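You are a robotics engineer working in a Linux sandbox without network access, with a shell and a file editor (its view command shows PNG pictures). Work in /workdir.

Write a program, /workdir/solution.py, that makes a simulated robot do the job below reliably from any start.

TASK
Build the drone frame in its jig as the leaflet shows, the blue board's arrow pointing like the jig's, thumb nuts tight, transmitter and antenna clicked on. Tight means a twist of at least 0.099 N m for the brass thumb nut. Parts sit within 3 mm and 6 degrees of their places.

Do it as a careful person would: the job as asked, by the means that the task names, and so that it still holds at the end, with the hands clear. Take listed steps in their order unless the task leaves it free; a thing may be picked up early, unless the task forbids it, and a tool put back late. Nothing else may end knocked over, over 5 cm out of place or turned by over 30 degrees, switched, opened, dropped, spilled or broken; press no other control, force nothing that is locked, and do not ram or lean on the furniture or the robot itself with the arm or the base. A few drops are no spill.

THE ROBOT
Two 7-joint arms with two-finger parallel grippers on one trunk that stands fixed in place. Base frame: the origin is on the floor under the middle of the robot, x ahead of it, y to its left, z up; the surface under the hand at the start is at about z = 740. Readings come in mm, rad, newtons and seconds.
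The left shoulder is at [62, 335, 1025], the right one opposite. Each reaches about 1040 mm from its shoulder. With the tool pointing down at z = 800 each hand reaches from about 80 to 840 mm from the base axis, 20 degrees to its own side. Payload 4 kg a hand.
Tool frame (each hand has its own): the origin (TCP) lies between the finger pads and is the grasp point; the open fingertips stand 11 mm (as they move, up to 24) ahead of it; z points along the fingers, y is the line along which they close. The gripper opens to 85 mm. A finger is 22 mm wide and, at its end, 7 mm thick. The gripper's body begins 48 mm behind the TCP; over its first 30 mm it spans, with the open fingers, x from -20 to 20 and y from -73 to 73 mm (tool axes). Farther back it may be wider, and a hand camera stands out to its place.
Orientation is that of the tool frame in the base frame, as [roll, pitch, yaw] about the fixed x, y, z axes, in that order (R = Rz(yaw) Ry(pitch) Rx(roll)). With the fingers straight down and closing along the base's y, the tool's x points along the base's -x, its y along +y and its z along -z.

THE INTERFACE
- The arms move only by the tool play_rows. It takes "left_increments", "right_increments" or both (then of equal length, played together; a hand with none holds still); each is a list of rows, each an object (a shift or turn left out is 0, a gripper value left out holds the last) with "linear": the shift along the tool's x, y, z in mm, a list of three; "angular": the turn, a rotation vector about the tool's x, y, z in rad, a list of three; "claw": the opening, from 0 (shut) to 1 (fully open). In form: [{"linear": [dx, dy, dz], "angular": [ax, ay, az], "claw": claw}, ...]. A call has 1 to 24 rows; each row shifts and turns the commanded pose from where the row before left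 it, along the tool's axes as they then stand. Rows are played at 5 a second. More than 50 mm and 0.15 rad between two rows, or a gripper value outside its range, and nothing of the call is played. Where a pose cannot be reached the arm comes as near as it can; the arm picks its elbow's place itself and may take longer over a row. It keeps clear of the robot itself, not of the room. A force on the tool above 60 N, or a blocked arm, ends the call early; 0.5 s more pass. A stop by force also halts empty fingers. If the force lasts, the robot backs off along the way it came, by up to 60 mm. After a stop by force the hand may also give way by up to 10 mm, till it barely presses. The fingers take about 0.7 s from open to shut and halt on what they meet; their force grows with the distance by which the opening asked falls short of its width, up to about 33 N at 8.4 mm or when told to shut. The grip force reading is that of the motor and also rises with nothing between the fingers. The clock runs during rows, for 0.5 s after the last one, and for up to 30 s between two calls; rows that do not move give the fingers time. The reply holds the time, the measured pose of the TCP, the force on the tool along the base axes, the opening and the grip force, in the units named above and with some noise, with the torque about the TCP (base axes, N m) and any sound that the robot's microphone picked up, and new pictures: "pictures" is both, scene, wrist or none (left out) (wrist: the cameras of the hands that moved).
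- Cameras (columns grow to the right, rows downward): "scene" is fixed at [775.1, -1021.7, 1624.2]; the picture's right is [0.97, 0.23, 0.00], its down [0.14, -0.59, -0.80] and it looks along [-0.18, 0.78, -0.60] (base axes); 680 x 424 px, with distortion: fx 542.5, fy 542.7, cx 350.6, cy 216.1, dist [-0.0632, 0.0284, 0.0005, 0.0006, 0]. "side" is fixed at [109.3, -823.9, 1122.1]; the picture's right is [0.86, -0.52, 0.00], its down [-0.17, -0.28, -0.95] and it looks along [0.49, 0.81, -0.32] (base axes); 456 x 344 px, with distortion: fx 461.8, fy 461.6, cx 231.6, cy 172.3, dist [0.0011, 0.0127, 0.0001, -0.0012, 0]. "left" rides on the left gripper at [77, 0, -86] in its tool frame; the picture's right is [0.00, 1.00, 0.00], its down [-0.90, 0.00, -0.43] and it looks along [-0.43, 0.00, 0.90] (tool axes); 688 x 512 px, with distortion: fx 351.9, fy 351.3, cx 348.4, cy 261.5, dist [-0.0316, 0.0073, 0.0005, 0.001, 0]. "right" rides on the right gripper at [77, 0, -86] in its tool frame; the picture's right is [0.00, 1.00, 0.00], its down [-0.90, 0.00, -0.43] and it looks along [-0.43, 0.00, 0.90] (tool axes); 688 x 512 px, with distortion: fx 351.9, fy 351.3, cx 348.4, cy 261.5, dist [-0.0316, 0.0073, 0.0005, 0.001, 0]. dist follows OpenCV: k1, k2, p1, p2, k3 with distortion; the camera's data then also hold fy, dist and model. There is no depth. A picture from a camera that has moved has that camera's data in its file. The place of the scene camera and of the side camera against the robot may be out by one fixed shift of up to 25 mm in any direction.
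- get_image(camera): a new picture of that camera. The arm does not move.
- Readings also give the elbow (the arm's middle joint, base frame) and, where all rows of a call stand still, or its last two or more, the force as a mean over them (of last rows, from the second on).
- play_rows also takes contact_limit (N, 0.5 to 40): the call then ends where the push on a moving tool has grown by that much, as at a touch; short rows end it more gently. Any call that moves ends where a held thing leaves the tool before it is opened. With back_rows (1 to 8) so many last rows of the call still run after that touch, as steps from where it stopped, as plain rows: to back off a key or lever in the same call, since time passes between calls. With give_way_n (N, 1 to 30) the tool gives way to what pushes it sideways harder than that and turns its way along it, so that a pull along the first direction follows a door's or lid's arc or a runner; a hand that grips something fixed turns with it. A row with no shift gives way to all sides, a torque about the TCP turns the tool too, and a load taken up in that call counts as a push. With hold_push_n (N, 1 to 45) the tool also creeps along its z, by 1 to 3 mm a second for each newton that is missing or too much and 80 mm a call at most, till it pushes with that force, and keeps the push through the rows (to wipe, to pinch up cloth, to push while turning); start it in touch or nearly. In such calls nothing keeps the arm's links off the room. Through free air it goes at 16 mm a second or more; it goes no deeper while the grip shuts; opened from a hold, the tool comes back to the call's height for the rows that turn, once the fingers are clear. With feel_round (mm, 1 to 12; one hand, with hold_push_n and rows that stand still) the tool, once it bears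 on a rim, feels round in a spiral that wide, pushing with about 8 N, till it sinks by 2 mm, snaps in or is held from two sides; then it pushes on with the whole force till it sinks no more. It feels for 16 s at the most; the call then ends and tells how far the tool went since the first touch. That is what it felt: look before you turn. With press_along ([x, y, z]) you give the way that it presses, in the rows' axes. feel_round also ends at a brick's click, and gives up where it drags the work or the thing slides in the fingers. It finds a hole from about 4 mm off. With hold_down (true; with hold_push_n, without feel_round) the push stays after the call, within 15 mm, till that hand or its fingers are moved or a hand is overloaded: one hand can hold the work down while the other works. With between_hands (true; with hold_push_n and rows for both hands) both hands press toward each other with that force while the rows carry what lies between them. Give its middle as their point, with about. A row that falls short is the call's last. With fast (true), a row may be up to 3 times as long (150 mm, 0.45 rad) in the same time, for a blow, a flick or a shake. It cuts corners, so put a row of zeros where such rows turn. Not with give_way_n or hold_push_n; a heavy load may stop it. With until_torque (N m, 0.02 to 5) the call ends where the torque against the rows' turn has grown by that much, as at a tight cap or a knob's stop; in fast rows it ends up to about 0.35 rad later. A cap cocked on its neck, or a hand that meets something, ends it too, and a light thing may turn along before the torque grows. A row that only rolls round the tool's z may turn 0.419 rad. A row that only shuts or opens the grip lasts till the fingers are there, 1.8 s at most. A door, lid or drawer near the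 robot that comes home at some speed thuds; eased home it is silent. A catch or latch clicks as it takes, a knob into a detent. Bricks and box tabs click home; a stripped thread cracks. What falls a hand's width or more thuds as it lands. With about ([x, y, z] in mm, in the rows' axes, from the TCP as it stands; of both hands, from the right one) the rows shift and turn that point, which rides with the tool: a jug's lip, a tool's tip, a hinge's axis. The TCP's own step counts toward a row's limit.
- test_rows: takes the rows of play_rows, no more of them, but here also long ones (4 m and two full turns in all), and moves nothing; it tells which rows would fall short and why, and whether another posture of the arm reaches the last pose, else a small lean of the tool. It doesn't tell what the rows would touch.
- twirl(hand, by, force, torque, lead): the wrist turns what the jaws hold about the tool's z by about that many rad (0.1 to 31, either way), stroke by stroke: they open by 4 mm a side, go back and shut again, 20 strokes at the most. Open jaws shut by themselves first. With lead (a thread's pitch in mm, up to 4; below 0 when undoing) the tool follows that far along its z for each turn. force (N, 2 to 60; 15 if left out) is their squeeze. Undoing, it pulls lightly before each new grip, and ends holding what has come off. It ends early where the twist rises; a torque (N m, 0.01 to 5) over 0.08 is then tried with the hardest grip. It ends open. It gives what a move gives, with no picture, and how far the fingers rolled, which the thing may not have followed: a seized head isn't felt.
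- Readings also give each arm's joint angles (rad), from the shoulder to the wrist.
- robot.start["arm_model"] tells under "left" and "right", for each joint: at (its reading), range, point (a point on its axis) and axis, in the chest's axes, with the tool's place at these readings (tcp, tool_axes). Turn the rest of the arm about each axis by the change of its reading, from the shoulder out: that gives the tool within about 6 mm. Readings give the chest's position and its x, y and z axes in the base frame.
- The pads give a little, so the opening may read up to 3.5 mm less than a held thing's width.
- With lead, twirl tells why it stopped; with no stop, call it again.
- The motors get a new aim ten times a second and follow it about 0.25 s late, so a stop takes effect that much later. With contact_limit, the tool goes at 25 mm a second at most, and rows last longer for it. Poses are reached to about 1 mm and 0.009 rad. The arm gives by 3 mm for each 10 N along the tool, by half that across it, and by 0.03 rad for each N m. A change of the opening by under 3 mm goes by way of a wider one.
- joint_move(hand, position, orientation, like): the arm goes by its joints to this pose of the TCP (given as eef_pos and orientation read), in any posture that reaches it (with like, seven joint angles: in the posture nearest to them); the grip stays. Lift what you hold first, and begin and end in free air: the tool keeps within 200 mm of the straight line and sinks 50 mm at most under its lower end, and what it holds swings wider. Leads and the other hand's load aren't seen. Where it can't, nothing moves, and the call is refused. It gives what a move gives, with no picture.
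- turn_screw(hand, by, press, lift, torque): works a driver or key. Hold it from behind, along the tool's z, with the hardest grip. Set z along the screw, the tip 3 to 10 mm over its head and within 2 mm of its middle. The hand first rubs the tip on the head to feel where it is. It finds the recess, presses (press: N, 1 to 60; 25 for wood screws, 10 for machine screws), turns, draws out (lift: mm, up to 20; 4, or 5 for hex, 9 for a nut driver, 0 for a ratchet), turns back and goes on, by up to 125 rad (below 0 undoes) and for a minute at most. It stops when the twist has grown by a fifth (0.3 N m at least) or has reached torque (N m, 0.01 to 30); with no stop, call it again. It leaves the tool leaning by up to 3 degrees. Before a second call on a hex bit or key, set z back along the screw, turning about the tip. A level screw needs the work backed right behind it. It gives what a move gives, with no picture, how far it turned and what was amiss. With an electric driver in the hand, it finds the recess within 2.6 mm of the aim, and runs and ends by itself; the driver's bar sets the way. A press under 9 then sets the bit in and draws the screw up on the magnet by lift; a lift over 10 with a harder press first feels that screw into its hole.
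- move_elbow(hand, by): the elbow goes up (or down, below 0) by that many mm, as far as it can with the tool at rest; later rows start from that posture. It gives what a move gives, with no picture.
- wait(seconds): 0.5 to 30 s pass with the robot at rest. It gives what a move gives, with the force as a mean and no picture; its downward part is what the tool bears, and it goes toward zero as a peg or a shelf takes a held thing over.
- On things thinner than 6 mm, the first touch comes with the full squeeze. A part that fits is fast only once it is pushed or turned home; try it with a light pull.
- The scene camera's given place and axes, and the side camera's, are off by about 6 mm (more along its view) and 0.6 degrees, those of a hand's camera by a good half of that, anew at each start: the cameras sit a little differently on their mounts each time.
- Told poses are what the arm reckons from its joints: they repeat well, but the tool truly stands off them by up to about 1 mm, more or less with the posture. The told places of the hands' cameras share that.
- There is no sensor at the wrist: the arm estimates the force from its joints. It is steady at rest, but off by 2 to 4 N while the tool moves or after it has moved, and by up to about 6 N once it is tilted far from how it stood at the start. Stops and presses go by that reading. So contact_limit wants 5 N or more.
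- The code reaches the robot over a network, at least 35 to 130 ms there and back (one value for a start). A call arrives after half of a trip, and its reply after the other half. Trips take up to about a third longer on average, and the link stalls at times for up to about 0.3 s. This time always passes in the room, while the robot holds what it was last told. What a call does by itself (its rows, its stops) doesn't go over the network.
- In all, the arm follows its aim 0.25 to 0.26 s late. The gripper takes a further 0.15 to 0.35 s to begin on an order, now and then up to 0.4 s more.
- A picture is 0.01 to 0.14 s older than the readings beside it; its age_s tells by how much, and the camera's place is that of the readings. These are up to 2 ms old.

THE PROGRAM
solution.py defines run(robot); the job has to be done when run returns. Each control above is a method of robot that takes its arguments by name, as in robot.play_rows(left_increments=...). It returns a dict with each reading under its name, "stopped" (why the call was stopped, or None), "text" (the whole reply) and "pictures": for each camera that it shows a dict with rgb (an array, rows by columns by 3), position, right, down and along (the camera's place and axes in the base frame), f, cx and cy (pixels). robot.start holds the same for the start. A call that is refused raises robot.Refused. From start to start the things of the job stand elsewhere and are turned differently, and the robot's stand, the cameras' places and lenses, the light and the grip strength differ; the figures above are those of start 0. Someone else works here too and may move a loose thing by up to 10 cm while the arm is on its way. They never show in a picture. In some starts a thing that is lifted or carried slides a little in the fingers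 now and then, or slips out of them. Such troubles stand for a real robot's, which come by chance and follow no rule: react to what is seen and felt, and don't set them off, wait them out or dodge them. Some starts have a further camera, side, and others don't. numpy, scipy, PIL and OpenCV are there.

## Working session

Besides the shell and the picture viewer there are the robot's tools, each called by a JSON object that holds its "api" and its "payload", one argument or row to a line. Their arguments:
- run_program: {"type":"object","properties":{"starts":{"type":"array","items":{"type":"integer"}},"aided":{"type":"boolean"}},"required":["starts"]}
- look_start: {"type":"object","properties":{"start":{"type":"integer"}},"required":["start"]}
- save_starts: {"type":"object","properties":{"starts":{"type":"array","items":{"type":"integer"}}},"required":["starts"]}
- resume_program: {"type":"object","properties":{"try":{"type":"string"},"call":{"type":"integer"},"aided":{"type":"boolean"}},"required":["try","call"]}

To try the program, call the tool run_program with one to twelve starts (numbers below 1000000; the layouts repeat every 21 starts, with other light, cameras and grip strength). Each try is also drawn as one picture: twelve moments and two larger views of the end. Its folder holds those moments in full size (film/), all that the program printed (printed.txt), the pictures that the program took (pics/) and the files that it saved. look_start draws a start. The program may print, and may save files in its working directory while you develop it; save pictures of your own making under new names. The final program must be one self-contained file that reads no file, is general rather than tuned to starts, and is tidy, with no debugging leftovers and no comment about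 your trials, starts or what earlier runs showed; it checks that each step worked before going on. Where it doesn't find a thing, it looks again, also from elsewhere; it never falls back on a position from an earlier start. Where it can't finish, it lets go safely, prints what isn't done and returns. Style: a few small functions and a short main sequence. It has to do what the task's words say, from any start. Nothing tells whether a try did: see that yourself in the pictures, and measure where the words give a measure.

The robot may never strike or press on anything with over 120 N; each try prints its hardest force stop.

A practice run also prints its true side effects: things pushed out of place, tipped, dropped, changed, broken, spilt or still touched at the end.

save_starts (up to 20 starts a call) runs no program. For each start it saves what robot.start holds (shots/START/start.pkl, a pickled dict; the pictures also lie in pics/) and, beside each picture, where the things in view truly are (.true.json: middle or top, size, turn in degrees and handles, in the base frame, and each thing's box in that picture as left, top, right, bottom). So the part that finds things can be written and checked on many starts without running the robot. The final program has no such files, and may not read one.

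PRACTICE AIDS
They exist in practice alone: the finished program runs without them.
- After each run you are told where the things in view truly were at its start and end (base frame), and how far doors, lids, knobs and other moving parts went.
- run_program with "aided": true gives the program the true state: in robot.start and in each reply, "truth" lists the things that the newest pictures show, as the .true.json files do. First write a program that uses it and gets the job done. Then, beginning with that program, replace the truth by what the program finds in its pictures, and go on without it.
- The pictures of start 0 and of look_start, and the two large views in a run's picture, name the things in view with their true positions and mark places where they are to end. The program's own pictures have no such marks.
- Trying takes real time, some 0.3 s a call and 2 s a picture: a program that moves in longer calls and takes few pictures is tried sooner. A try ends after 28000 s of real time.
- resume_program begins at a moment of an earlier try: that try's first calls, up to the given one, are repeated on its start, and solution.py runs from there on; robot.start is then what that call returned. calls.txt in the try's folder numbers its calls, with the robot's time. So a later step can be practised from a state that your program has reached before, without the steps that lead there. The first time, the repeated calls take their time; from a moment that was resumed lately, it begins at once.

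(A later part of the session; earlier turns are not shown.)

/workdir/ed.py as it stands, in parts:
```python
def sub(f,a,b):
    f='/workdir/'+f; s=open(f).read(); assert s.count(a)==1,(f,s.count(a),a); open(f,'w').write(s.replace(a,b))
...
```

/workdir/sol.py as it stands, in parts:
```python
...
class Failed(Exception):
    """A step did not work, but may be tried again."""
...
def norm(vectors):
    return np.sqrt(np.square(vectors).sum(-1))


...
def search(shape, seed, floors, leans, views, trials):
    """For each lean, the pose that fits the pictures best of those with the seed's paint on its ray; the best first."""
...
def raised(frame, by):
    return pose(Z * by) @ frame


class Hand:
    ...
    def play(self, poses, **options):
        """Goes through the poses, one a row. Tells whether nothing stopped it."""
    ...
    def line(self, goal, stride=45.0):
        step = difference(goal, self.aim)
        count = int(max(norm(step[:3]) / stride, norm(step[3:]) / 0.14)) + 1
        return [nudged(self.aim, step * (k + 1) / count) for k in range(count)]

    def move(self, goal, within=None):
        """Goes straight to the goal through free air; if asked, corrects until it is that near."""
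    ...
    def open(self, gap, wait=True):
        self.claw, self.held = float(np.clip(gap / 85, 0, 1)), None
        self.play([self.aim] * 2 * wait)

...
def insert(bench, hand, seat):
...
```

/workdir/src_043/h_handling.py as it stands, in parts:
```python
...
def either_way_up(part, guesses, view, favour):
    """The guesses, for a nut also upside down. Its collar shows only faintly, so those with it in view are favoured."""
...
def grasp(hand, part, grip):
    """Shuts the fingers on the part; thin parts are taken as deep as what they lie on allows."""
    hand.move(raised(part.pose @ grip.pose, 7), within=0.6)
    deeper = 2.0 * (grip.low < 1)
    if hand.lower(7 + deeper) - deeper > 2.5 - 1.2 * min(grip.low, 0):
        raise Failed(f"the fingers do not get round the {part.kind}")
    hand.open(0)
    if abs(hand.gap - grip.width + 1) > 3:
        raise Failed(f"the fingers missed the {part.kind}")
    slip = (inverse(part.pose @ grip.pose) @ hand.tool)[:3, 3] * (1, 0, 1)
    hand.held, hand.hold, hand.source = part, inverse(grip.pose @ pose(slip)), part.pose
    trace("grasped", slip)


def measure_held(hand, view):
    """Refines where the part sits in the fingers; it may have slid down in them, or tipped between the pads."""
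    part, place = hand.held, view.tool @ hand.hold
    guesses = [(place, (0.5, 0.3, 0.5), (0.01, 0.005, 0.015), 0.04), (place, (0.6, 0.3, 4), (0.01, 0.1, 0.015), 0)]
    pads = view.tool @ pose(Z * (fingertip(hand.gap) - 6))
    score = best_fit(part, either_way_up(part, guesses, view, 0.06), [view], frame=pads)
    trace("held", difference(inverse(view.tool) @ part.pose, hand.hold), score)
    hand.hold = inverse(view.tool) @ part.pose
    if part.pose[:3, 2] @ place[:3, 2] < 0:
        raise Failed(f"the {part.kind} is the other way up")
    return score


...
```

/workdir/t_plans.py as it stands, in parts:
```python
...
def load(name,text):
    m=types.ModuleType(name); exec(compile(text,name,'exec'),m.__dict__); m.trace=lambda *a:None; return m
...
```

```bash
cd /workdir; cat lg; ./lg 043_start228 130 200 | cut -c1-260 | head -60; ls runs/043_start228
```

```text
#!/usr/bin/env python
# lg RUN [t0 [t1]] ; env V=0 events only, 1 + notable plays, 2 all
import sys,os,re
a=float(sys.argv[2]) if len(sys.argv)>2 else 0; b=float(sys.argv[3]) if len(sys.argv)>3 else 1e9
V=int(os.environ.get('V',1)); W=int(os.environ.get('W',190)); G=os.environ.get('G')
import glob
for l in open(glob.glob(f'/workdir/runs/*{sys.argv[1]}')[-1]+'/log.txt' if '_' in sys.argv[1] else sorted(glob.glob(f'/workdir/runs/*_start{sys.argv[1]}'))[-1]+'/log.txt'):
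    w=l.split()
    try: t=float(w[0])
    except: continue
    if not a<=t<=b or w[1] in('candidate','found'): continue
    if G and not re.search(G,l): continue
    if w[1]=='.' and not G:
        notable='{' in l or 'stopped' in l
        if V<1 or (V<2 and not notable): continue
    if V<2 and not G and w[1] in('measured','plan'): continue
    if not os.environ.get('Q'): l=re.sub(r" q\[[^]]*\]","",l)
    if V<2: l=re.sub(r" e\([^)]*\)","",l)
    l=re.sub(r"stopped in row (\d+) \((left|right) hand\): the force on the tool changed.*tool got",r"TOUCH\1",l)
    l=l.replace("'contact_limit'","cl").replace("'hold_push_n'","hp").replace("'feel_round'","fr").replace('tool went since the first touch','went')
    print(re.sub(' +',' ',l.strip())[:W])
144.0 # picture 25
144.0 fits [0.66, 0.69, 0.49, 0.52]
144.0 located <nut [672.92 -84.59 749.23 y-173.8 t-0.0,0.0]> 0.75
147.1 # picture 26
147.1 fits [0.70, 0.72, 0.50, 0.52]
147.1 located <nut [672.88 -84.48 749.46 y-173.8 t-0.0,0.0]> 0.73
151.1 . l 5 {cl: 6} [669.50 -84.70 778.60 y6.6 l1.3,-11.4] g27.1 F[1.1, -1.5, 0.8]
152.7 grasped [-0.39, -0.0, 0.04]
158.9 # picture 27
158.9 fits [0.35, 0.32, 0.33, 0.34]
158.9 held (-0.01 -0.11 0.04 -0.07 0.05 -0.03) 0.37
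162.3 . l 8 {cl: 6} [444.80 328.60 769.60 y-90.2 l-11.4,-0.1] g15.6 F[0.3, -0.8, 1.2] TOUCH8"}
164.6 STEP 0 bottom plate cpu 60
171.7 # picture 28
171.7 fits [0.65, 0.64, 0.49, 0.46]
171.7 located <nut [741.92 -167.09 750.08 y-112.5 t4.0,1.1]> 0.74
174.8 # picture 29
174.8 fits [0.68, 0.67, 0.50, 0.50]
174.8 located <nut [742.06 -166.88 749.31 y-112.6 t3.4,1.5]> 0.71
177.2 . r 1 [742.50 -169.30 788.20 y-22.5 l3.4,1.7] g27.1 F[1.2, 1.4, 0.1] stopped in row 1 (right hand): the force on the tool passed its limit at 60 N (the readings are from after the stop
177.2 TROUBLE the right arm was stopped
178.2 . r 2 [741.90 -169.40 869.10 y-22.5 l3.3,1.8] g27.1 F[-1.6, 0.3, -1.0] {'stops so far': '1, the hardest at 60 N'}
180.6 . r 9 [752.80 -138.50 871.10 y0.1 l10.6,-38.5] g85.1 F[0.8, -0.4, -0.7] {'stops so far': '1, the hardest at 60 N'}
181.4 . r 1 [752.90 -138.70 870.70 y0.0 l10.5,-38.5] g85.1 F[0.7, -0.3, -0.8] {'stops so far': '1, the hardest at 60 N'}
181.4 # picture 30
183.4 . r 6 [740.90 -119.30 921.20 y-0.2 l3.3,-11.3] g85.1 F[0.0, -0.3, 1.7] {'stops so far': '1, the hardest at 60 N'}
184.2 . r 1 [741.00 -119.10 920.80 y-0.2 l3.4,-11.3] g85.1 F[-0.2, 0.1, 1.6] {'stops so far': '1, the hardest at 60 N'}
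184.2 # picture 31
185.8 . r 4 [739.60 -233.40 920.90 y-0.1 l1.8,-11.2] g85.1 F[0.4, 1.7, -0.7] {'stops so far': '1, the hardest at 60 N'}
186.5 . r 1 [739.60 -233.00 920.60 y-0.0 l1.7,-11.2] g85.1 F[0.4, 1.5, -0.3] {'stops so far': '1, the hardest at 60 N'}
186.5 # picture 32
188.3 . r 4 [763.60 -240.90 883.20 y0.1 l4.4,-34.1] g85.1 F[1.1, 2.2, -0.9] {'stops so far': '1, the hardest at 60 N'}
189.0 . r 1 [763.60 -240.50 883.50 y0.1 l4.4,-34.1] g85.1 F[1.1, 2.3, -0.3] {'stops so far': '1, the hardest at 60 N'}
189.0 # picture 33
189.0 again [<nut [741.77 -166.89 749.41 y-112.5 t2.1,2.8]>]
189.0 STEP 0 bottom plate cpu 62
193.2 . r 14 [639.80 -134.20 870.30 y-67.2 l2.1,2.6] g85.1 F[-0.1, 2.8, 1.2] {'stops so far': '1, the hardest at 60 N'}
193.9 . r 1 [640.20 -134.00 869.90 y-67.1 l2.2,2.7] g85.1 F[0.4, 3.1, 0.9] {'stops so far': '1, the hardest at 60 N'}
193.9 # picture 34
193.9 fits [0.65, 0.62, 0.48, 0.41]
193.9 located <nut [742.15 -167.07 749.79 y-112.4 t4.2,-1.7]> 0.73
196.0 . r 5 [741.10 -171.40 811.30 y-67.4 l4.0,-1.6] g27.1 F[0.5, 0.8, -1.1] {'stops so far': '1, the hardest at 60 N'}
196.7 . r 1 [740.90 -171.80 811.50 y-67.5 l4.1,-1.7] g27.1 F[0.2, 1.1, -0.6] {'stops so far': '1, the hardest at 60 N'}
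196.7 # picture 35
196.7 fits [0.66, 0.65, 0.49, 0.48]
196.7 located <nut [742.44 -166.83 748.73 y-112.4 t4.4,-0.5]> 0.69
198.4 . r 2 [741.20 -171.30 811.30 y-67.5 l4.4,-0.4] g27.1 F[0.8, 0.8, -0.1] {'stops so far': '1, the hardest at 60 N'}
199.2 . r 1 [743.10 -168.30 785.90 y-67.4 l4.5,-0.6] g27.1 F[1.4, 1.6, 1.0] {'stops so far': '1, the hardest at 60 N'}
199.9 . r 1 [741.70 -169.50 780.80 y-67.5 l4.4,-0.3] g27.1 F[0.5, 1.2, 0.0] {'stops so far': '1, the hardest at 60 N'}
calls.txt
film
film.png
log.txt
pics
printed.txt
s0110.1.pkl
s0164.6.pkl
s0189.0.pkl
s0215.7.pkl
s0245.5.pkl
s0275.4.pkl
s0311.2.pkl
s0345.4.pkl
s0384.5.pkl
s0626.2.pkl
s0905.4.pkl
s1437.4.pkl
s1753.2.pkl
s1986.1.pkl
s2295.9.pkl
s2339.4.pkl
s2369.5.pkl
s2401.1.pkl
s2434.8.pkl
s2473.2.pkl
s2504.6.pkl
s2535.4.pkl
s2569.6.pkl
s2600.2.pkl
s2640.2.pkl
s2682.2.pkl
s2722.7.pkl
s2947.7.pkl
s3016.3.pkl
s3266.8.pkl
s3492.2.pkl
s3554.9.pkl
s3780.8.pkl
s3812.5.pkl
solution.py
state00.pkl
state01.pkl
state02.pkl
state03.pkl
state04.pkl
state05.pkl
state06.pkl
state07.pkl
state08.pkl
state09.pkl
state10.pkl
state11.pkl
state12.pkl
state13.pkl
state14.pkl
state15.pkl
state16.pkl
state17.pkl
state18.pkl
state19.pkl
v001.pkl
v002.pkl
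v003.pkl
v004.pkl
v005.pkl
v006.pkl
v007.pkl
v008.pkl
v009.pkl
v010.pkl
v011.pkl
v012.pkl
v013.pkl
v014.pkl
v015.pkl
v016.pkl
v017.pkl
v018.pkl
v019.pkl
v020.pkl
v021.pkl
v022.pkl
v023.pkl
v024.pkl
v025.pkl
v026.pkl
v027.pkl
v028.pkl
v029.pkl
v030.pkl
v031.pkl
v032.pkl
v033.pkl
v034.pkl
v035.pkl
v036.pkl
v037.pkl
v038.pkl
v039.pkl
v040.pkl
v041.pkl
v042.pkl
v043.pkl
v044.pkl
v045.pkl
v046.pkl
v047.pkl
v048.pkl
v049.pkl
v050.pkl
v051.pkl
v052.pkl
v053.pkl
v054.pkl
v055.pkl
v056.pkl
v057.pkl
v058.pkl
v059.pkl
v060.pkl
v061.pkl
v062.pkl
v063.pkl
v064.pkl
v065.pkl
v066.pkl
v067.pkl
v068.pkl
v069.pkl
v070.pkl
v071.pkl
v072.pkl
v073.pkl
v074.pkl
v075.pkl
v076.pkl
v077.pkl
v078.pkl
v079.pkl
v080.pkl
v081.pkl
v082.pkl
v083.pkl
v084.pkl
v085.pkl
v086.pkl
v087.pkl
v088.pkl
v089.pkl
v090.pkl
v091.pkl
v092.pkl
v093.pkl
v094.pkl
v095.pkl
v096.pkl
v097.pkl
v098.pkl
v099.pkl
v100.pkl
v101.pkl
v102.pkl
v103.pkl
v104.pkl
v105.pkl
v106.pkl
v107.pkl
v108.pkl
v109.pkl
v110.pkl
v111.pkl
v112.pkl
v113.pkl
v114.pkl
v115.pkl
v116.pkl
v117.pkl
v118.pkl
v119.pkl
v120.pkl
v121.pkl
v122.pkl
v123.pkl
v124.pkl
v125.pkl
v126.pkl
v127.pkl
v128.pkl
v129.pkl
v130.pkl
v131.pkl
v132.pkl
v133.pkl
v134.pkl
v135.pkl
v136.pkl
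v137.pkl
v138.pkl
v139.pkl
v140.pkl
v141.pkl
v142.pkl
v143.pkl
v144.pkl
v145.pkl
v146.pkl
v147.pkl
v148.pkl
v149.pkl
v150.pkl
v151.pkl
v152.pkl
v153.pkl
v154.pkl
v155.pkl
v156.pkl
v157.pkl
v158.pkl
v159.pkl
v160.pkl
v161.pkl
v162.pkl
v163.pkl
v164.pkl
v165.pkl
v166.pkl
v167.pkl
v168.pkl
v169.pkl
v170.pkl
v171.pkl
v172.pkl
v173.pkl
v174.pkl
v175.pkl
v176.pkl
v177.pkl
v178.pkl
v179.pkl
v180.pkl
v181.pkl
v182.pkl
v183.pkl
v184.pkl
v185.pkl
v186.pkl
v187.pkl
v188.pkl
v189.pkl
v190.pkl
v191.pkl
v192.pkl
v193.pkl
v194.pkl
v195.pkl
v196.pkl
v197.pkl
v198.pkl
v199.pkl
v200.pkl
v201.pkl
v202.pkl
v203.pkl
v204.pkl
v205.pkl
v206.pkl
v207.pkl
v208.pkl
v209.pkl
v210.pkl
v211.pkl
v212.pkl
v213.pkl
v214.pkl
v215.pkl
v216.pkl
v217.pkl
v218.pkl
v219.pkl
v220.pkl
v221.pkl
v222.pkl
v223.pkl
v224.pkl
v225.pkl
v226.pkl
v227.pkl
v228.pkl
v229.pkl
v230.pkl
v231.pkl
v232.pkl
v233.pkl
v234.pkl
v235.pkl
v236.pkl
v237.pkl
v238.pkl
v239.pkl
v240.pkl
v241.pkl
v242.pkl
v243.pkl
v244.pkl
v245.pkl
v246.pkl
v247.pkl
v248.pkl
v249.pkl
v250.pkl
v251.pkl
v252.pkl
v253.pkl
v254.pkl
v255.pkl
v256.pkl
v257.pkl
v258.pkl
v259.pkl
v260.pkl
v261.pkl
v262.pkl
v263.pkl
```

```bash
cd /workdir; V=2 W=300 ./lg 043_start228 164 178 | cut -c1-300; ls runs/043_start228/pics | sed -n 25,40p; grep -n "jig" runs/043_start228/log.txt | head -8 | cut -c1-250; for r in runs/043_*; do echo $r; grep -c "passed its limit" $r/log.txt; grep "passed its limit" $r/log.txt | cut -c1-160; done
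```

```text
164.6 . l 2 [444.80 328.70 814.40 y-90.2 l-11.4,-0.2] e(0.00 0.10 -0.20 -0.00 -0.11 0.02) g24.4 F[-1.0, -2.2, -2.4]
164.6 STEP 0 bottom plate cpu 60
164.6 plan <nut [742.54 -167.12 749.40 y-112.5 t0.7,-1.0]> 3.30 right [0.00 0.00 27.55 y90.0 l-0.0,-0.0] False 4
168.4 . l 16 [500.30 502.50 940.10 y0.2 l0.1,0.1] e(0.30 -0.30 0.10 0.09 0.11 0.17) g24.4 F[0.1, -2.0, -0.3]
170.9 . r 9 [635.50 -236.80 871.10 y-22.4 l1.0,-1.1] e(-0.91 1.13 1.10 0.21 -0.04 0.12) g85.1 F[-0.2, 1.4, -0.5]
171.7 . r 1 [635.30 -236.90 870.90 y-22.4 l1.0,-1.1] e(-0.47 0.24 0.13 0.13 -0.02 0.07) g85.1 F[-0.1, 1.1, 0.1]
171.7 # picture 28
171.7 fits [0.65, 0.64, 0.49, 0.46]
171.7 located <nut [741.92 -167.09 750.08 y-112.5 t4.0,1.1]> 0.74
171.7 plan <nut [741.92 -167.09 750.08 y-112.5 t4.0,1.1]> 1.71 right [0.00 0.00 27.55 y90.0 l-0.0,-0.0] False 1
174.0 . r 5 [742.90 -171.30 813.10 y-22.4 l3.8,0.9] e(-0.21 0.13 0.63 -0.16 -0.19 0.19) g27.1 F[0.2, 0.4, 0.9]
174.8 . r 1 [742.70 -171.70 812.90 y-22.4 l3.8,0.9] e(-0.26 -0.36 -0.01 -0.10 -0.11 0.11) g27.1 F[0.0, 1.1, 0.0]
174.8 # picture 29
174.8 fits [0.68, 0.67, 0.50, 0.50]
174.8 located <nut [742.06 -166.88 749.31 y-112.6 t3.4,1.5]> 0.71
174.8 plan <nut [742.06 -166.88 749.31 y-112.6 t3.4,1.5]> 1.91 right [0.00 0.00 27.55 y90.0 l-0.0,-0.0] False 1
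176.2 . r 2 [743.70 -170.90 811.20 y-22.5 l3.4,1.5] e(-0.05 -0.34 -0.54 0.07 -0.06 0.09) g27.1 F[-0.4, 0.5, 0.3]
177.2 . r 1 [742.50 -169.30 788.20 y-22.5 l3.4,1.7] e(-0.31 -0.80 4.39 0.05 0.19 0.10) g27.1 F[1.2, 1.4, 0.1] stopped in row 1 (right hand): the force on the tool passed its limit at 60 N (the readings are from after the stop); the commanded pose is now the measured one {'stops so far': '1, the hard
177.2 TROUBLE the right arm was stopped
041_left.json
041_left.png
046_right.json
046_right.png
049_right.json
049_right.png
053_right.json
053_right.png
056_right.json
056_right.png
060_right.json
060_right.png
063_right.json
063_right.png
067_right.json
067_right.png
63:   72.9 candidate <jig [831.63 201.67 744.72 y-179.7 t0.2,-1.7]> 0.06 3
64:   72.9 candidate <jig [836.25 205.84 742.41 y-176.7 t-2.9,-0.6]> 0.06 3
65:   72.9 candidate <jig [747.65 330.39 742.31 y57.1 t1.9,-0.4]> 0.06 3
66:   72.9 candidate <jig [636.40 -54.43 738.59 y-89.9 t-0.3,0.1]> 0.76 2
67:   72.9 candidate <jig [661.15 -257.90 741.25 y9.0 t0.2,0.4]> 0.08 4
68:   72.9 candidate <jig [956.07 -164.02 753.05 y99.0 t1.1,-5.1]> 0.14 2
69:   72.9 candidate <jig [637.17 -46.02 736.65 y-89.9 t-0.0,-0.1]> 0.72 2
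79:   91.5 calibrated <jig [637.89 -49.31 739.98 y-89.9 t-0.1,0.0]> (3.61 0.51 -3.08 -0.03 -0.07 0.03) 0.90
runs/043_start201
0
runs/043_start212
0
runs/043_start213
0
runs/043_start217
0
runs/043_start218
0
runs/043_start223
0
runs/043_start225
0
runs/043_start226
1
  565.3    . l 8 {'contact_limit': 40} [362.30 -108.30 759.70 y16.5 l-0.1,-0.6] e(-0.86 4.87 1.00 0.77 0.23 0.01) g85.2 F[-1.9, 1.5, -0.5] q[1.0, 0.9, 0.0, 1.5,
runs/043_start228
3
  177.2    . r 1  [742.50 -169.30 788.20 y-22.5 l3.4,1.7] e(-0.31 -0.80 4.39 0.05 0.19 0.10) g27.1 F[1.2, 1.4, 0.1] q[0.2, 1.2, 0.2, 0.5, -0.2, 1.4, -0.5] stopp
 1708.8    . r 8 {'contact_limit': 40} [409.20 -30.30 761.30 y-14.1 l0.5,-0.6] e(-0.14 -4.79 1.58 -0.29 0.01 -0.17) g85.1 F[1.6, 0.5, 0.3] q[0.7, 0.7, -0.0, 1.8
 1945.3    . r 8 {'contact_limit': 40} [424.20 -2.00 763.20 y-13.8 l0.1,-0.4] e(0.51 -4.46 1.28 -0.17 0.04 -0.23) g85.1 F[0.8, 1.7, 1.3] q[0.7, 0.8, -0.0, 1.7, 
runs/043_start229
0
```

```bash
cd /workdir; grep -n "17[3-7]\.[0-9]" runs/043_start228/calls.txt | head -8 | cut -c1-200; ls runs/043_start228/pics | grep png | sed -n 28,36p
```

```text
103:103 174.0 s play_rows
104:104 174.8 s play_rows
105:105 174.8 s get_image
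106:106 176.2 s play_rows
107:107 177.2 s play_rows
703:703 1174.0 s play_rows
704:704 1176.2 s play_rows
1262:1262 2173.1 s play_rows
098_left.png
102_left.png
105_left.png
1062_left.png
1065_left.png
1068_left.png
1071_left.png
1074_left.png
1077_left.png
```

```bash
cd /workdir; ls runs/043_start228/pics | grep png | sort -n | sed -n 26,36p
```

```text
091_left.png
094_left.png
098_left.png
102_left.png
105_left.png
113_left.png
123_right.png
126_right.png
133_right.png
136_right.png
139_right.png
```

```bash
cd /workdir; python - <<'E'
import json,glob,numpy as np
for f in sorted(glob.glob('runs/043_start228/pics/1[23]?_right.json')):
    j=json.load(open(f)); print(f, {k:j[k] for k in j if k in('position','time')})
E
```

```text
runs/043_start228/pics/123_right.json {'position': [705.5, -268.0, 957.3]}
runs/043_start228/pics/126_right.json {'position': [815.7, -207.1, 895.3]}
runs/043_start228/pics/133_right.json {'position': [760.4, -158.1, 984.0]}
runs/043_start228/pics/136_right.json {'position': [799.8, -125.4, 1019.7]}
runs/043_start228/pics/139_right.json {'position': [798.7, -236.1, 1019.3]}
```

View /workdir/runs/043_start228/pics/126_right.png

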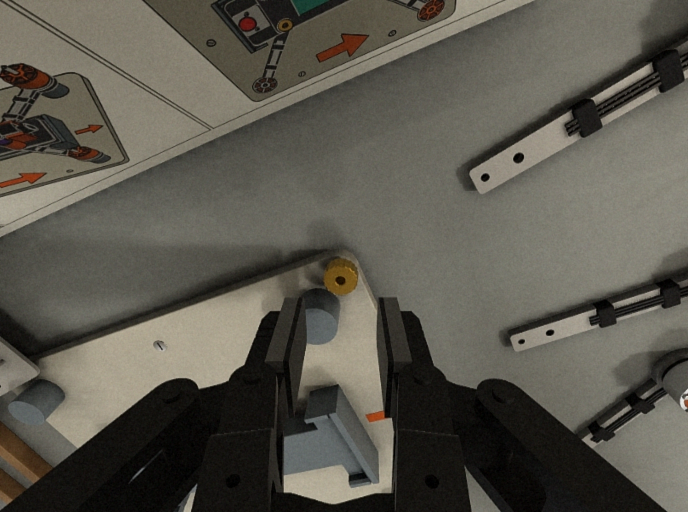

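```bash
cd /workdir; cat > t_appr.py <<'E'
import glob,re,numpy as np
F=[]
for r in sorted(glob.glob('runs/04[0-3]_start*')):
    L=open(r+'/log.txt').read().splitlines()
    for i,l in enumerate(L):
        if ' grasped ' in l:
            j=i-1; seq=[]
            while j>0 and ' plan ' not in L[j]:
                seq.append(L[j]); j-=1
            seq=seq[::-1]
            fs=[]
            for s in seq:
                if 'contact_limit' in s: break
                m=re.search(r'F\[([^]]*)\]',s)
                if m: fs.append(np.array(eval('['+m.group(1)+']')))
            if len(fs)>1:
                F.append((max(np.linalg.norm(f-fs[0]) for f in fs[1:]),r,l.split()[0],L[j].split('<')[1][:14]))
F.sort(reverse=True); print(len(F)); [print(f) for f in F[:12]]
E
python t_appr.py; cat t_flip3.py; python t_flip3.py runs/043_* | tail -30
```

```text
796
(np.float64(5.030904491242107), 'runs/040_start204', '382.8', 'silver arm [66')
(np.float64(5.021951811795888), 'runs/043_start229', '2130.6', 'antenna [704.8')
(np.float64(4.854894437575342), 'runs/042_start209', '363.7', 'silver arm [58')
(np.float64(4.777028364998475), 'runs/040_start197', '534.4', 'transmitter [4')
(np.float64(4.401136216933078), 'runs/040_start193', '1168.9', 'nut [740.95 -2')
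(np.float64(4.352011029397788), 'runs/042_start209', '1423.1', 'nut [752.53 -7')
(np.float64(4.328972164382673), 'runs/040_start204', '212.2', 'bottom plate [')
(np.float64(4.148493702538308), 'runs/043_start223', '984.8', 'nut [885.29 -1')
(np.float64(4.1012193308819755), 'runs/040_start204', '184.8', 'nut [601.08 10')
(np.float64(3.937003937005906), 'runs/043_start225', '340.5', 'orange arm [76')
(np.float64(3.9204591567825315), 'runs/043_start212', '1675.5', 'spacer [524.87')
(np.float64(3.9127995093027703), 'runs/042_start205', '357.8', 'silver arm [85')
from t_seated import *
for run in sys.argv[1:]:
    run=run.split('/')[-1]; vs=[]; isnut=False; cnt=0
    for n,l in events(run,' (located|STEP|grasped|off|TROUBLE) '):
        w=l.split(); t=float(w[0]); log={}
        sol.trace=lambda what,*a: log.__setitem__(what,a)
        if run.endswith('208') and t>2600: break
        if w[1]=='located':
            isnut='<nut' in l
            if not isnut: continue
            p=parse(l); v=views(run,[n])[0]; vs=[u for u in vs if u.hand.side==v.hand.side]+[v]; b=light(run,t); b.loose=[]
            t0=tilt(p.pose)
            try: locate(b,p,vs)
            except Failed: continue
            f=log['fits'][0]; print(run[-3:],t,'L%d'%min(len(vs),2),round(np.degrees(t0)),round(np.degrees(tilt(p.pose))),round(max(f[2:])-max(f[:2]),2),flush=True)
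        elif w[1]=='off' and isnut:
            v=views(run,[n])[0]; h=v.hand; h.hold=inverse(pose((0,0,3))@pad_pose(16,7.5,0)); h.held=Thing('nut',v.tool@h.hold)
            try: measure_held(h,v)
            except Failed: pass
            f=log['fits'][0]; print(run[-3:],t,'H',0,round(np.degrees(tilt(h.held.pose))),round(max(f[2:])-max(f[:2]),2),flush=True)
        else: vs=[]
228 3281.8 L2 0 0 -0.21
228 3292.7 H 0 0 -0.3
228 3294.9 H 0 0 -0.37
228 3496.9 L1 0 0 -0.14
228 3500.0 L2 0 0 -0.14
228 3559.3 L1 6 19 -0.16
228 3563.1 L2 5 5 -0.15
228 3572.2 H 0 5 -0.18
228 3576.4 H 0 0 -0.21
229 155.0 L1 0 0 -0.14
229 158.6 L2 0 0 -0.16
229 1135.0 L1 90 90 -0.01
229 1158.7 L1 92 91 -0.1
229 1162.7 L2 91 91 -0.18
229 1186.3 L1 0 0 -0.12
229 1189.3 L2 0 0 -0.16
229 1199.7 H 0 0 -0.28
229 1202.3 H 0 0 -0.25
229 1418.0 L1 5 5 -0.13
229 1422.1 L2 4 4 -0.16
229 1434.5 H 0 3 -0.06
229 1437.0 H 0 0 -0.09
229 1655.7 L1 18 20 -0.13
229 1661.9 L2 0 0 -0.1
229 1675.3 H 0 2 -0.25
229 1677.8 H 0 2 -0.22
229 1892.7 L1 16 17 -0.17
229 1898.8 L2 0 0 -0.13
229 1910.9 H 0 0 -0.25
229 1913.4 H 0 0 -0.24
```

```bash
cd /workdir; python - <<'E'
import glob,re
M=[]
for r in sorted(glob.glob('runs/043_start*')):
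    L=open(r+'/log.txt').read().splitlines()
    for i,l in enumerate(L):
        if ' held ' in l and ' fits ' in L[i-1]:
            f=eval(L[i-1].split('fits')[1])
            if len(f)==4: M.append((round(max(f[2:])-max(f[:2]),2),r[-3:],l.split()[0],f))
M.sort(reverse=True); print(len(M)); [print(m) for m in M[:14]]
E
python - <<'E'
import sys; sys.path.insert(0,'/workdir')
from ed import *
import inspect; print(inspect.getsource(sub)); print(inspect.getsource(redef))
E
cat src/j_main.py; cat src/i_parting.py
```

```text
105
(0.12, '228', '3520.0', [0.42, 0.38, 0.49, 0.54])
(0.11, '228', '2979.8', [0.43, 0.39, 0.5, 0.54])
(0.01, '228', '3510.8', [0.43, 0.38, 0.24, 0.44])
(0.01, '228', '2970.5', [0.38, 0.41, 0.29, 0.42])
(0.01, '223', '992.1', [0.22, 0.26, 0.21, 0.27])
(-0.01, '228', '158.9', [0.35, 0.32, 0.33, 0.34])
(-0.05, '229', '1434.5', [0.37, 0.38, 0.24, 0.33])
(-0.05, '226', '1998.3', [0.45, 0.41, 0.23, 0.4])
(-0.05, '217', '2404.6', [0.35, 0.31, 0.27, 0.3])
(-0.05, '201', '1472.4', [0.45, 0.42, 0.26, 0.4])
(-0.06, '223', '1002.7', [0.28, 0.25, 0.22, 0.21])
(-0.06, '201', '1474.6', [0.48, 0.44, 0.28, 0.42])
(-0.08, '218', '1210.3', [0.4, 0.38, 0.32, 0.31])
(-0.09, '213', '1150.5', [0.52, 0.49, 0.29, 0.43])
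def sub(f,a,b):
    f='/workdir/'+f; s=open(f).read(); assert s.count(a)==1,(f,s.count(a),a); open(f,'w').write(s.replace(a,b))

def redef(f,name,text):
    """replace the def/class `name` (top level or method, by the indentation of text) with text"""
    import ast
    f='/workdir/'+f; s=open(f).read(); L=s.split('\n')
    nodes=[n for n in ast.walk(ast.parse(s)) if isinstance(n,(ast.FunctionDef,ast.ClassDef)) and n.name==name]
    assert len(nodes)==1,(name,len(nodes)); n=nodes[0]; a=min([n.lineno]+[d.lineno for d in n.decorator_list])-1
    if text.strip(): L[a:n.end_lineno]=text.strip('\n').split('\n')
    else: L[a-(2 if n.col_offset==0 else 1):n.end_lineno]=[]
    open(f,'w').write('\n'.join(L))



# ---------------------------------------------------------------- the job

def free_hands(bench):
    """Gets the hands empty and clear. A part that is on its guides stays there."""
    for hand in bench.hands:
        if hand.held and guides_of(bench, hand.held) is None:
            hand.lower(min(hand.held.skin[:, 2].min() - TABLE - 90, 0), 15)
            lay_down(bench, hand, free_place(bench, hand))
        hand.retreat()


def advance(bench):
    """Builds in the leaflet's next part, or does what must come first: frees it, moves one away, sets it upright or nearer."""
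    kind, seat = bench.todo[0]
    trace("step", bench, kind)
    if all(part.kind != kind for part in bench.loose):
        return bench.find(kind, [bench.frame @ seat])
    wanted = min((part for part in bench.loose if part.kind == kind), key=lambda part: norm(part.middle - bench.jig.middle))
    for other in wanted.near(bench.loose, 0):
        with bench.handling(wanted, other):
            if (kind, other.kind) == ("middle plate", "top plate") and interlocked(bench, wanted, other):
                return part_plates(bench, wanted, other)
    part = in_the_way(bench) or lying_on(bench, wanted) or wanted
    guided = guides_of(bench, part)
    with bench.handling(part):
        plan = pick(bench, part, [] if part is not wanted else ways_round(kind, seat) if guided is None else [guided])
        if plan.seat is None:
            return lay_down(bench, plan.hand, free_place(bench, plan.hand, aside=part is not wanted))
        insert(bench, plan.hand, plan.seat)
    if bench.todo and bench.todo[0][0] == "nut":
        square_arms(bench)


def build(bench):
    """Works through the leaflet. After a trouble it frees the hands, finds the part again and goes on."""
    attempts, last = Counter(), "it makes no headway"
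    while bench.todo:
        attempts[len(bench.todo)] += 1
        if attempts[len(bench.todo)] > ATTEMPTS:
            raise Lost(last)
        try:
            if not bench.fixed:
                bench.get_ready()
            elif bench.astray:
                free_hands(bench)
                bench.find_again(bench.astray[0])
            else:
                advance(bench)
        except Failed as trouble:
            trace("TROUBLE", trouble)
            last = str(trouble)


def clear_away(bench):
    for _ in range(3):
        with suppress(Failed):
            free_hands(bench)
            bench.use(None)
            return


def run(robot):
    bench = Bench(robot)
    try:
        build(bench)
        print("The frame is built.")
    except Lost as trouble:
        print(f"Not finished: {trouble}. Still to fit:", ", ".join(kind for kind, _ in bench.todo))
    finally:
        clear_away(bench)


# ---------------------------------------------------------------- parting plates that stick together

PRESS, PULL, STROKE = 38, 27, 50


def interlocked(bench, plate, top):
    """Looks at the two plates from both sides. Tells whether the top plate's pad lies within the middle plate."""
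    spot = (plate.middle + top.middle) / 2
    hand = bench.onlooker(spot)
    views = [hand.look_at(spot + (30, y, 0), 230) for y in (-50, 50)]
    for part in (plate, top):
        best_fit(part, [(part.pose, (7, 7, 1), (0.01, 0.01, 0.1), 0)], views)
        locate(bench, part, views)
    trace("EXP", "pair", inverse(plate.pose) @ top.pose)
    pad = apply(inverse(plate.pose), top.skin[top.shape.skin[:, 2] > 3])
    return plan_distance(plate.shape.solids[:1], *pad.T[:2]).min() < 2 and distance(plate.shape.solids[:1], pad).min() < 6


def line_of_pull(bench, plate, top):
    """A pin and a spot on the top plate, in the middle plate's frame, by which the two come apart soon and without twisting.

    The finger on the spot needs level ground, clear of the middle plate, and some more of it ahead, as it creeps.
    Parallel plates catch at their holes, so they go across; nor do they go a way along which a stroke gained nothing.
    """
    def inside(solid, points, frame=pose(), margin=0):
        return plan_distance(solid[None], *np.moveaxis(apply(inverse(frame), points), -1, 0)[:2]) < margin

    place, (body, pad), base = inverse(plate.pose) @ top.pose, top.shape.solids, plate.shape.solids[0]
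    grid, pins = apply(place, list(product(range(-50, 51, 2), range(-26, 27, 2), (3,)))), np.c_[CORNERS * PIN, [2] * 4]
    lines = np.array(list(product(pins, grid[~inside(base, grid, margin=3)])))
    starts, spots = lines[:, :1], lines[:, 1:]
    ways, shared = unit((spots - starts) * (1, 1, 0)), grid[inside(base, grid, margin=5)]
    ahead, aside = np.array(list(product((-7, -5, -3, 0, 2, 4, 7, 11, 16), (-7, 0, 7)))).T[..., None]
    ground = spots + ahead * ways + aside * np.cross(Z, ways)
    uneven = inside(base, ground) | ~inside(body, ground, place) | (inside(pad, ground, place) != inside(pad, spots, place))
    exits = (base[2:4] - np.sign(ways[..., :2]) * shared[inside(pad, shared, place, 3), :2]) / (np.abs(ways[..., :2]) + 1e-6)
    caught = [0] * bool(abs(place[1, 0]) < 0.04) + [axis for axis, then in bench.strokes if abs(place[axis, 3]) < then + 2]
    exits[..., caught[-1:]] = 400
    costs = (20 * uneven.mean(1) + exits.min(2).max(1, initial=0) / 25
             + (np.cross(ways, shared.mean(0) - starts)[:, 0, 2] / 12) ** 2
             + np.maximum(62 - norm(spots - starts)[:, 0], 0) + np.maximum(16 - norm(spots - 15 * ways - pins).min(1), 0))
    trace("EXP", "line", lines[costs.argmin(), :, :2].round(), costs.min(), uneven.mean(1)[costs.argmin()], exits.min(2).max(1)[costs.argmin()])
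    return lines[costs.argmin()]


def pulling_stance(bench, pin, spot):
    """The hand that hooks the pin with one of its open fingers and its pose; the hand that presses on the spot and its pose."""
    way = unit((spot - pin) * (1, 1, 0))
    puller, holder = sorted(bench.hands, key=lambda hand: hand.shoulder @ way)
    yaw = np.arctan2(way[1], way[0])
    hook = upright(pin - 36 * way + (7 + fingertip(85)) * Z, yaw - np.sign(way[1]) * np.pi / 2)
    return puller, hook, holder, pose(spot, Z * yaw) @ pad_pose(0, 1, 0.25)


def pulling_place(bench, hand, top):
    """A pose for the held plate on bare table, with the line of pull running from hand to hand and room to slide along it."""
    plate, grip, line = hand.held, inverse(hand.hold), line_of_pull(bench, hand.held, top)
    way, others = unit((line[1] - line[0]) * (1, 1, 0)), [thing for thing in bench.things if thing not in (plate, top)]
    pair = np.vstack([apply(inverse(plate.pose), top.skin), plate.shape.skin])
    loads = {room: np.vstack([pair[k::7] - run * k / 6 * way for k in range(7)] + [pair[::2]])
             for room, run in ((25, 85), (14, 85), (6, 70), (0, 30))}
    yaws = np.add.outer(CROSSWISE, (-0.25, 0, 0.25)).ravel() - np.arctan2(way[1], way[0])
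    choices = []
    for x, y, yaw in product(range(280, 600, 20), range(-260, 261, 20), yaws):
        place = pose((x, y, TABLE + 1), Z * yaw) @ pose(-line[1] * (1, 1, 0))
        puller, hook, holder, press = pulling_stance(bench, *apply(place, line))
        end = pose(place[:3, :3] @ way * -90) @ hook
        cost = hand.strain(place @ grip) + max(puller.strain(hook), puller.strain(end)) + holder.strain(press)
        choices.append((cost, place, [(place @ grip, hand.gap + 9), (press, 0), (hook, 82), (end, 82)]))
    for (cost, place, tools), room in sorted(product(choices, loads), key=lambda pair: pair[0][0] - 0.6 * np.sqrt(pair[1])):
        if cost < 90 and vacant(bench, apply(place, loads[room]), tools, others, room):
            trace("EXP", "place", place, room, cost)
            return place
    raise Failed("there is no room to pull the plates apart")


def draw(puller, holder, way, slack):
    """Keeps up the pull, in small steps, until the stroke is done or something lets go; then eases it off."""
    def tug(force, rows):
        apart = (holder.tool - puller.tool)[:3, 3] - start
        shift = 0.4 * (apart + way * ((puller.force - slack - apart) @ way - force))
        puller.play([pose(shift) @ puller.aim] * rows, contact_limit=40)
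        holder.note(puller.reply)
        trace("tug", apart @ way, puller.force - slack, holder.force, apart - way * (apart @ way), holder.tool[:3, 3])
        return apart @ way, (puller.force - slack) @ way

    start, most = (holder.tool - puller.tool)[:3, 3], 0
    for _ in range(200):
        span, pull = tug(PULL, 8)
        most = max(most, pull)
        if span > STROKE + pull - PULL or pull < most - PULL / 2 or puller.reply["stopped"]:
            break
    for _ in range(8):
        tug(0, 2)


def pull_apart(bench, plate, top):
    """One hand holds the top plate down while the other draws the middle plate off it, by one stroke."""
    line = line_of_pull(bench, plate, top)
    puller, hook, holder, press = pulling_stance(bench, *apply(plate.pose, line))
    way, axis = unit((press - hook)[:3, 3] * (1, 1, 0)), np.abs(line[1] - line[0]).argmax()
    bench.use(puller).open(85, wait=False)
    puller.travel(raised(hook, 30))
    puller.move(raised(hook, 16), within=0.7)
    if puller.lower(16) > 4:
        raise Failed("the finger does not get behind the pin")
    try:
        holder.open(0, wait=False)
        holder.travel(pose(50 * way + 60 * Z) @ press)
        holder.move(raised(press, 6), within=0.7)
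        holder.lower(10)
        holder.play([holder.aim] * 12, hold_push_n=PRESS, press_along=(-holder.aim[2, :3]).tolist(), hold_down=True)
        draw(puller, holder, way, puller.force)
        bench.strokes.append((axis, abs((inverse(plate.pose) @ top.pose)[axis, 3])))
    finally:
        for hand, start, part, away in ((holder, press, top, 30), (puller, hook, plate, 2)):
            part.pose = pose((hand.tool - start)[:3, 3] * (1, 1, 0)) @ part.pose
            hand.play(hand.line(pose(away * way + 60 * Z) @ hand.aim, 10), contact_limit=40)
            hand.aim = hand.tool


def part_plates(bench, plate, top):
    """Carries the interlocked plates to a free place, and slides them some way apart."""
    hand, before = pick(bench, plate, []).hand, inverse(plate.pose) @ top.pose
    lay_down(bench, hand, pulling_place(bench, hand, top))
    top.pose = plate.pose @ before
    if interlocked(bench, plate, top):
        pull_apart(bench, plate, top)
        for part in (plate, top):
            bench.file(part, bench.astray)
```

```bash
cd /workdir; python - <<'E'
from ed import *
sub('src/h_handling.py','either_way_up(part, guesses, view, 0.06)','either_way_up(part, guesses, view, 0.045)')
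sub('src/h_handling.py','''    hand.move(raised(part.pose @ grip.pose, 7), within=0.6)
    deeper = 2.0 * (grip.low < 1)
''','''    above, deeper = raised(part.pose @ grip.pose, 7), 2.0 * (grip.low < 1)
    if not hand.play(hand.line(above, 5), contact_limit=12):
        raise Failed(f"the fingers meet something on their way to the {part.kind}")
    hand.move(above, within=0.6)
''')
E
cat rs; cat build.py
```

```text
#!/usr/bin/env python
# rs RUN STEP [LAST [file]]: build a resume program, print the call number
import sys,pickle,os
run,step=sys.argv[1],int(sys.argv[2]); last=int(sys.argv[3]) if len(sys.argv)>3 else 99
open('/tmp/p_args.py','w').write(f'\nRUN, STEP, LAST = {run!r}, {step}, {last}\n')
os.system('python build.py /tmp/p_args.py '+(sys.argv[4] if len(sys.argv)>4 else 'p_resume.py'))
t=pickle.load(open(f'runs/{run}/state{step:02d}.pkl','rb'))['time']
print([l.strip() for l in open(f'runs/{run}/calls.txt') if abs(float(l.split()[1])-t)<0.35],t)
import sys,glob,re
# build.py [final] [extra files...]
args=sys.argv[1:]; final='final' in args
text=''.join(open(f).read() for f in sorted(glob.glob('/workdir/src/*.py')))
if final:
    text=''.join(l for l in text.splitlines(True) if not l.strip().startswith('trace('))
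else:
    text+=open('/workdir/dev.py').read()
    open('/workdir/sol.py','w').write(text)
    text+=''.join(open(f).read() for f in args)
open('/workdir/solution.py','w').write(text)
compile(text,'solution.py','exec'); print(len(text.splitlines()),'lines')
```

```bash
cd /workdir; cat p_resume.py; ./rs 043_start228 0 1
```

```text
def run(robot):
    bench = resume_bench(robot, RUN, STEP)
    del STEPS[LAST:]
    try:
        build(bench)
    finally:
        clear_away(bench)
1793 lines
['80 110.1 s play_rows', '81 110.2 s get_image'] 110.1
```

{"api": "resume_program", "payload": {
  "try": "043_start228",
  "call": 81
}}

```text
start 228: the program crashed; ended at 285 s after 148 calls; force stops 0; side effects: none; picture: runs/044_start228/film.png
truly, at the start (base frame, mm): bottom plate middle [495.0, 96.0, 765.0], turned -91.0 degrees; middle plate middle [761.0, 112.0, 765.0], turned 98.0 degrees; top plate middle [747.0, 156.0, 754.0], turned -94.0 degrees; orange motor arm middle [412.0, -66.0, 757.0], turned 6.0 degrees; orange motor arm middle [668.0, -297.0, 757.0], turned -86.0 degrees; silver motor arm middle [580.0, -286.0, 757.0], turned -51.0 degrees; silver motor arm middle [772.0, -297.0, 757.0], turned -78.0 degrees; purple spacer middle [448.0, -416.0, 755.0], turned -151.0 degrees; purple spacer middle [769.0, -475.0, 763.0], turned 117.0 degrees; purple spacer middle [712.0, -360.0, 755.0], turned -108.0 degrees; purple spacer middle [508.0, -276.0, 755.0], turned -84.0 degrees; red speed controller middle [496.0, 365.0, 754.0], turned -102.0 degrees; blue flight controller middle [461.0, 259.0, 744.0], turned -36.0 degrees; orange camera middle [833.0, 299.0, 750.0], turned 106.0 degrees; brass thumb nut middle [582.0,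 -520.0, 745.0], turned 162.0 degrees; brass thumb nut middle [742.0, -168.0, 754.0], turned -154.0 degrees
truly, at the end (base frame, mm): bottom plate middle [495.0, 96.0, 765.0], turned -91.0 degrees; middle plate middle [761.0, 112.0, 765.0], turned 98.0 degrees; top plate middle [747.0, 156.0, 754.0], turned -94.0 degrees; orange motor arm middle [412.0, -66.0, 757.0], turned 6.0 degrees; orange motor arm middle [668.0, -297.0, 757.0], turned -86.0 degrees; silver motor arm middle [580.0, -286.0, 757.0], turned -51.0 degrees; silver motor arm middle [772.0, -297.0, 757.0], turned -78.0 degrees; purple spacer middle [448.0, -416.0, 755.0], turned -151.0 degrees; purple spacer middle [769.0, -475.0, 763.0], turned 117.0 degrees; purple spacer middle [712.0, -360.0, 755.0], turned -108.0 degrees; purple spacer middle [508.0, -276.0, 755.0], turned -84.0 degrees; red speed controller middle [496.0, 365.0, 754.0], turned -102.0 degrees; blue flight controller middle [461.0, 259.0, 744.0], turned -36.0 degrees; orange camera middle [833.0, 299.0, 750.0], turned 106.0 degrees; brass thumb nut middle [582.0, -520.0, 745.0], turned 162.0 degrees; brass thumb nut middle [742.0, -168.0, 754.0], turned -154.0 degrees
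Traceback (most recent call last):
  File "solution.py", line 1791, in run
    build(bench)
    ~~~~~^^^^^^^
  File "solution.py", line 1691, in build
    bench.find_again(bench.astray[0])
    ~~~~~~~~~~~~~~~~^^^^^^^^^^^^^^^^^
  File "solution.py", line 1091, in find_again
    self.find(part.kind, hints)
    ~~~~~~~~~^^^^^^^^^^^^^^^^^^
  File "solution.py", line 1080, in find
    raise Lost(f"no {kind} is to be found")
<run_path>.Lost: no nut is to be found
```

```bash
cd /workdir; V=1 W=230 ./lg 044_start228 0 200 | head -70; echo; V=0 ./lg 043_start228 108 146
```

```text
0.0 STEP 0 bottom plate cpu 1
115.8 # picture 1
115.8 fits [0.70, 0.71, 0.50, 0.51]
115.8 located <nut [672.95 -84.65 749.27 y-173.8 t-0.0,0.0]> 0.77
118.8 # picture 2
118.8 fits [0.70, 0.73, 0.51, 0.53]
118.8 located <nut [672.86 -84.55 749.66 y-173.8 t-0.0,0.0]> 0.70
122.2 . l 6 {cl: 12} [669.60 -85.00 784.60 y6.4 l1.1,-11.2] g27.1 F[-1.0, -1.8, 0.6]
124.5 . l 5 {cl: 6} [669.60 -84.90 778.20 y6.4 l1.1,-11.2] g27.1 F[-0.6, -3.1, -0.9]
126.1 grasped [-0.5, -0.0, 0.62]
133.4 # picture 3
133.4 fits [0.30, 0.29, 0.33, 0.32]
133.4 held (1.49 -0.01 -11.43 -176.34 -0.02 -35.76) 0.26
133.4 TROUBLE the nut is the other way up
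139.3 . l 24 {cl: 15} [445.60 329.00 857.70 y-90.1 l-11.6,-0.1] g15.6 F[0.7, -0.9, -2.0]
145.3 # picture 4
145.3 fits [0.40, 0.36, 0.23, 0.22]
145.3 held (0.11 0.01 -0.06 -0.02 0.02 -0.01) 0.32
148.6 . l 8 {cl: 6} [388.00 -24.30 764.90 y0.5 l-0.0,47.5] g15.6 F[-1.9, 1.0, 1.7] TOUCH8"}
160.0 # picture 5
162.0 # picture 6
164.3 # picture 7
166.3 # picture 8
172.6 # picture 9
175.2 # picture 10
177.9 # picture 11
180.7 # picture 12
183.5 # picture 13
186.4 # picture 14
189.1 # picture 15
192.7 # picture 16
195.4 # picture 17

110.1 # picture 24
110.1 calibrated <jig [637.88 -49.98 739.98 y-89.9 t-0.1,0.0]> (-3.66 0.10 -2.37 0.14 -0.10 -0.03) 0.90
110.1 pads (-0.33 -0.14 0.03 0.00 0.00 0.00)
110.1 STEP 0 bottom plate cpu 58
144.0 # picture 25
144.0 fits [0.66, 0.69, 0.49, 0.52]
144.0 located <nut [672.92 -84.59 749.23 y-173.8 t-0.0,0.0]> 0.75
```

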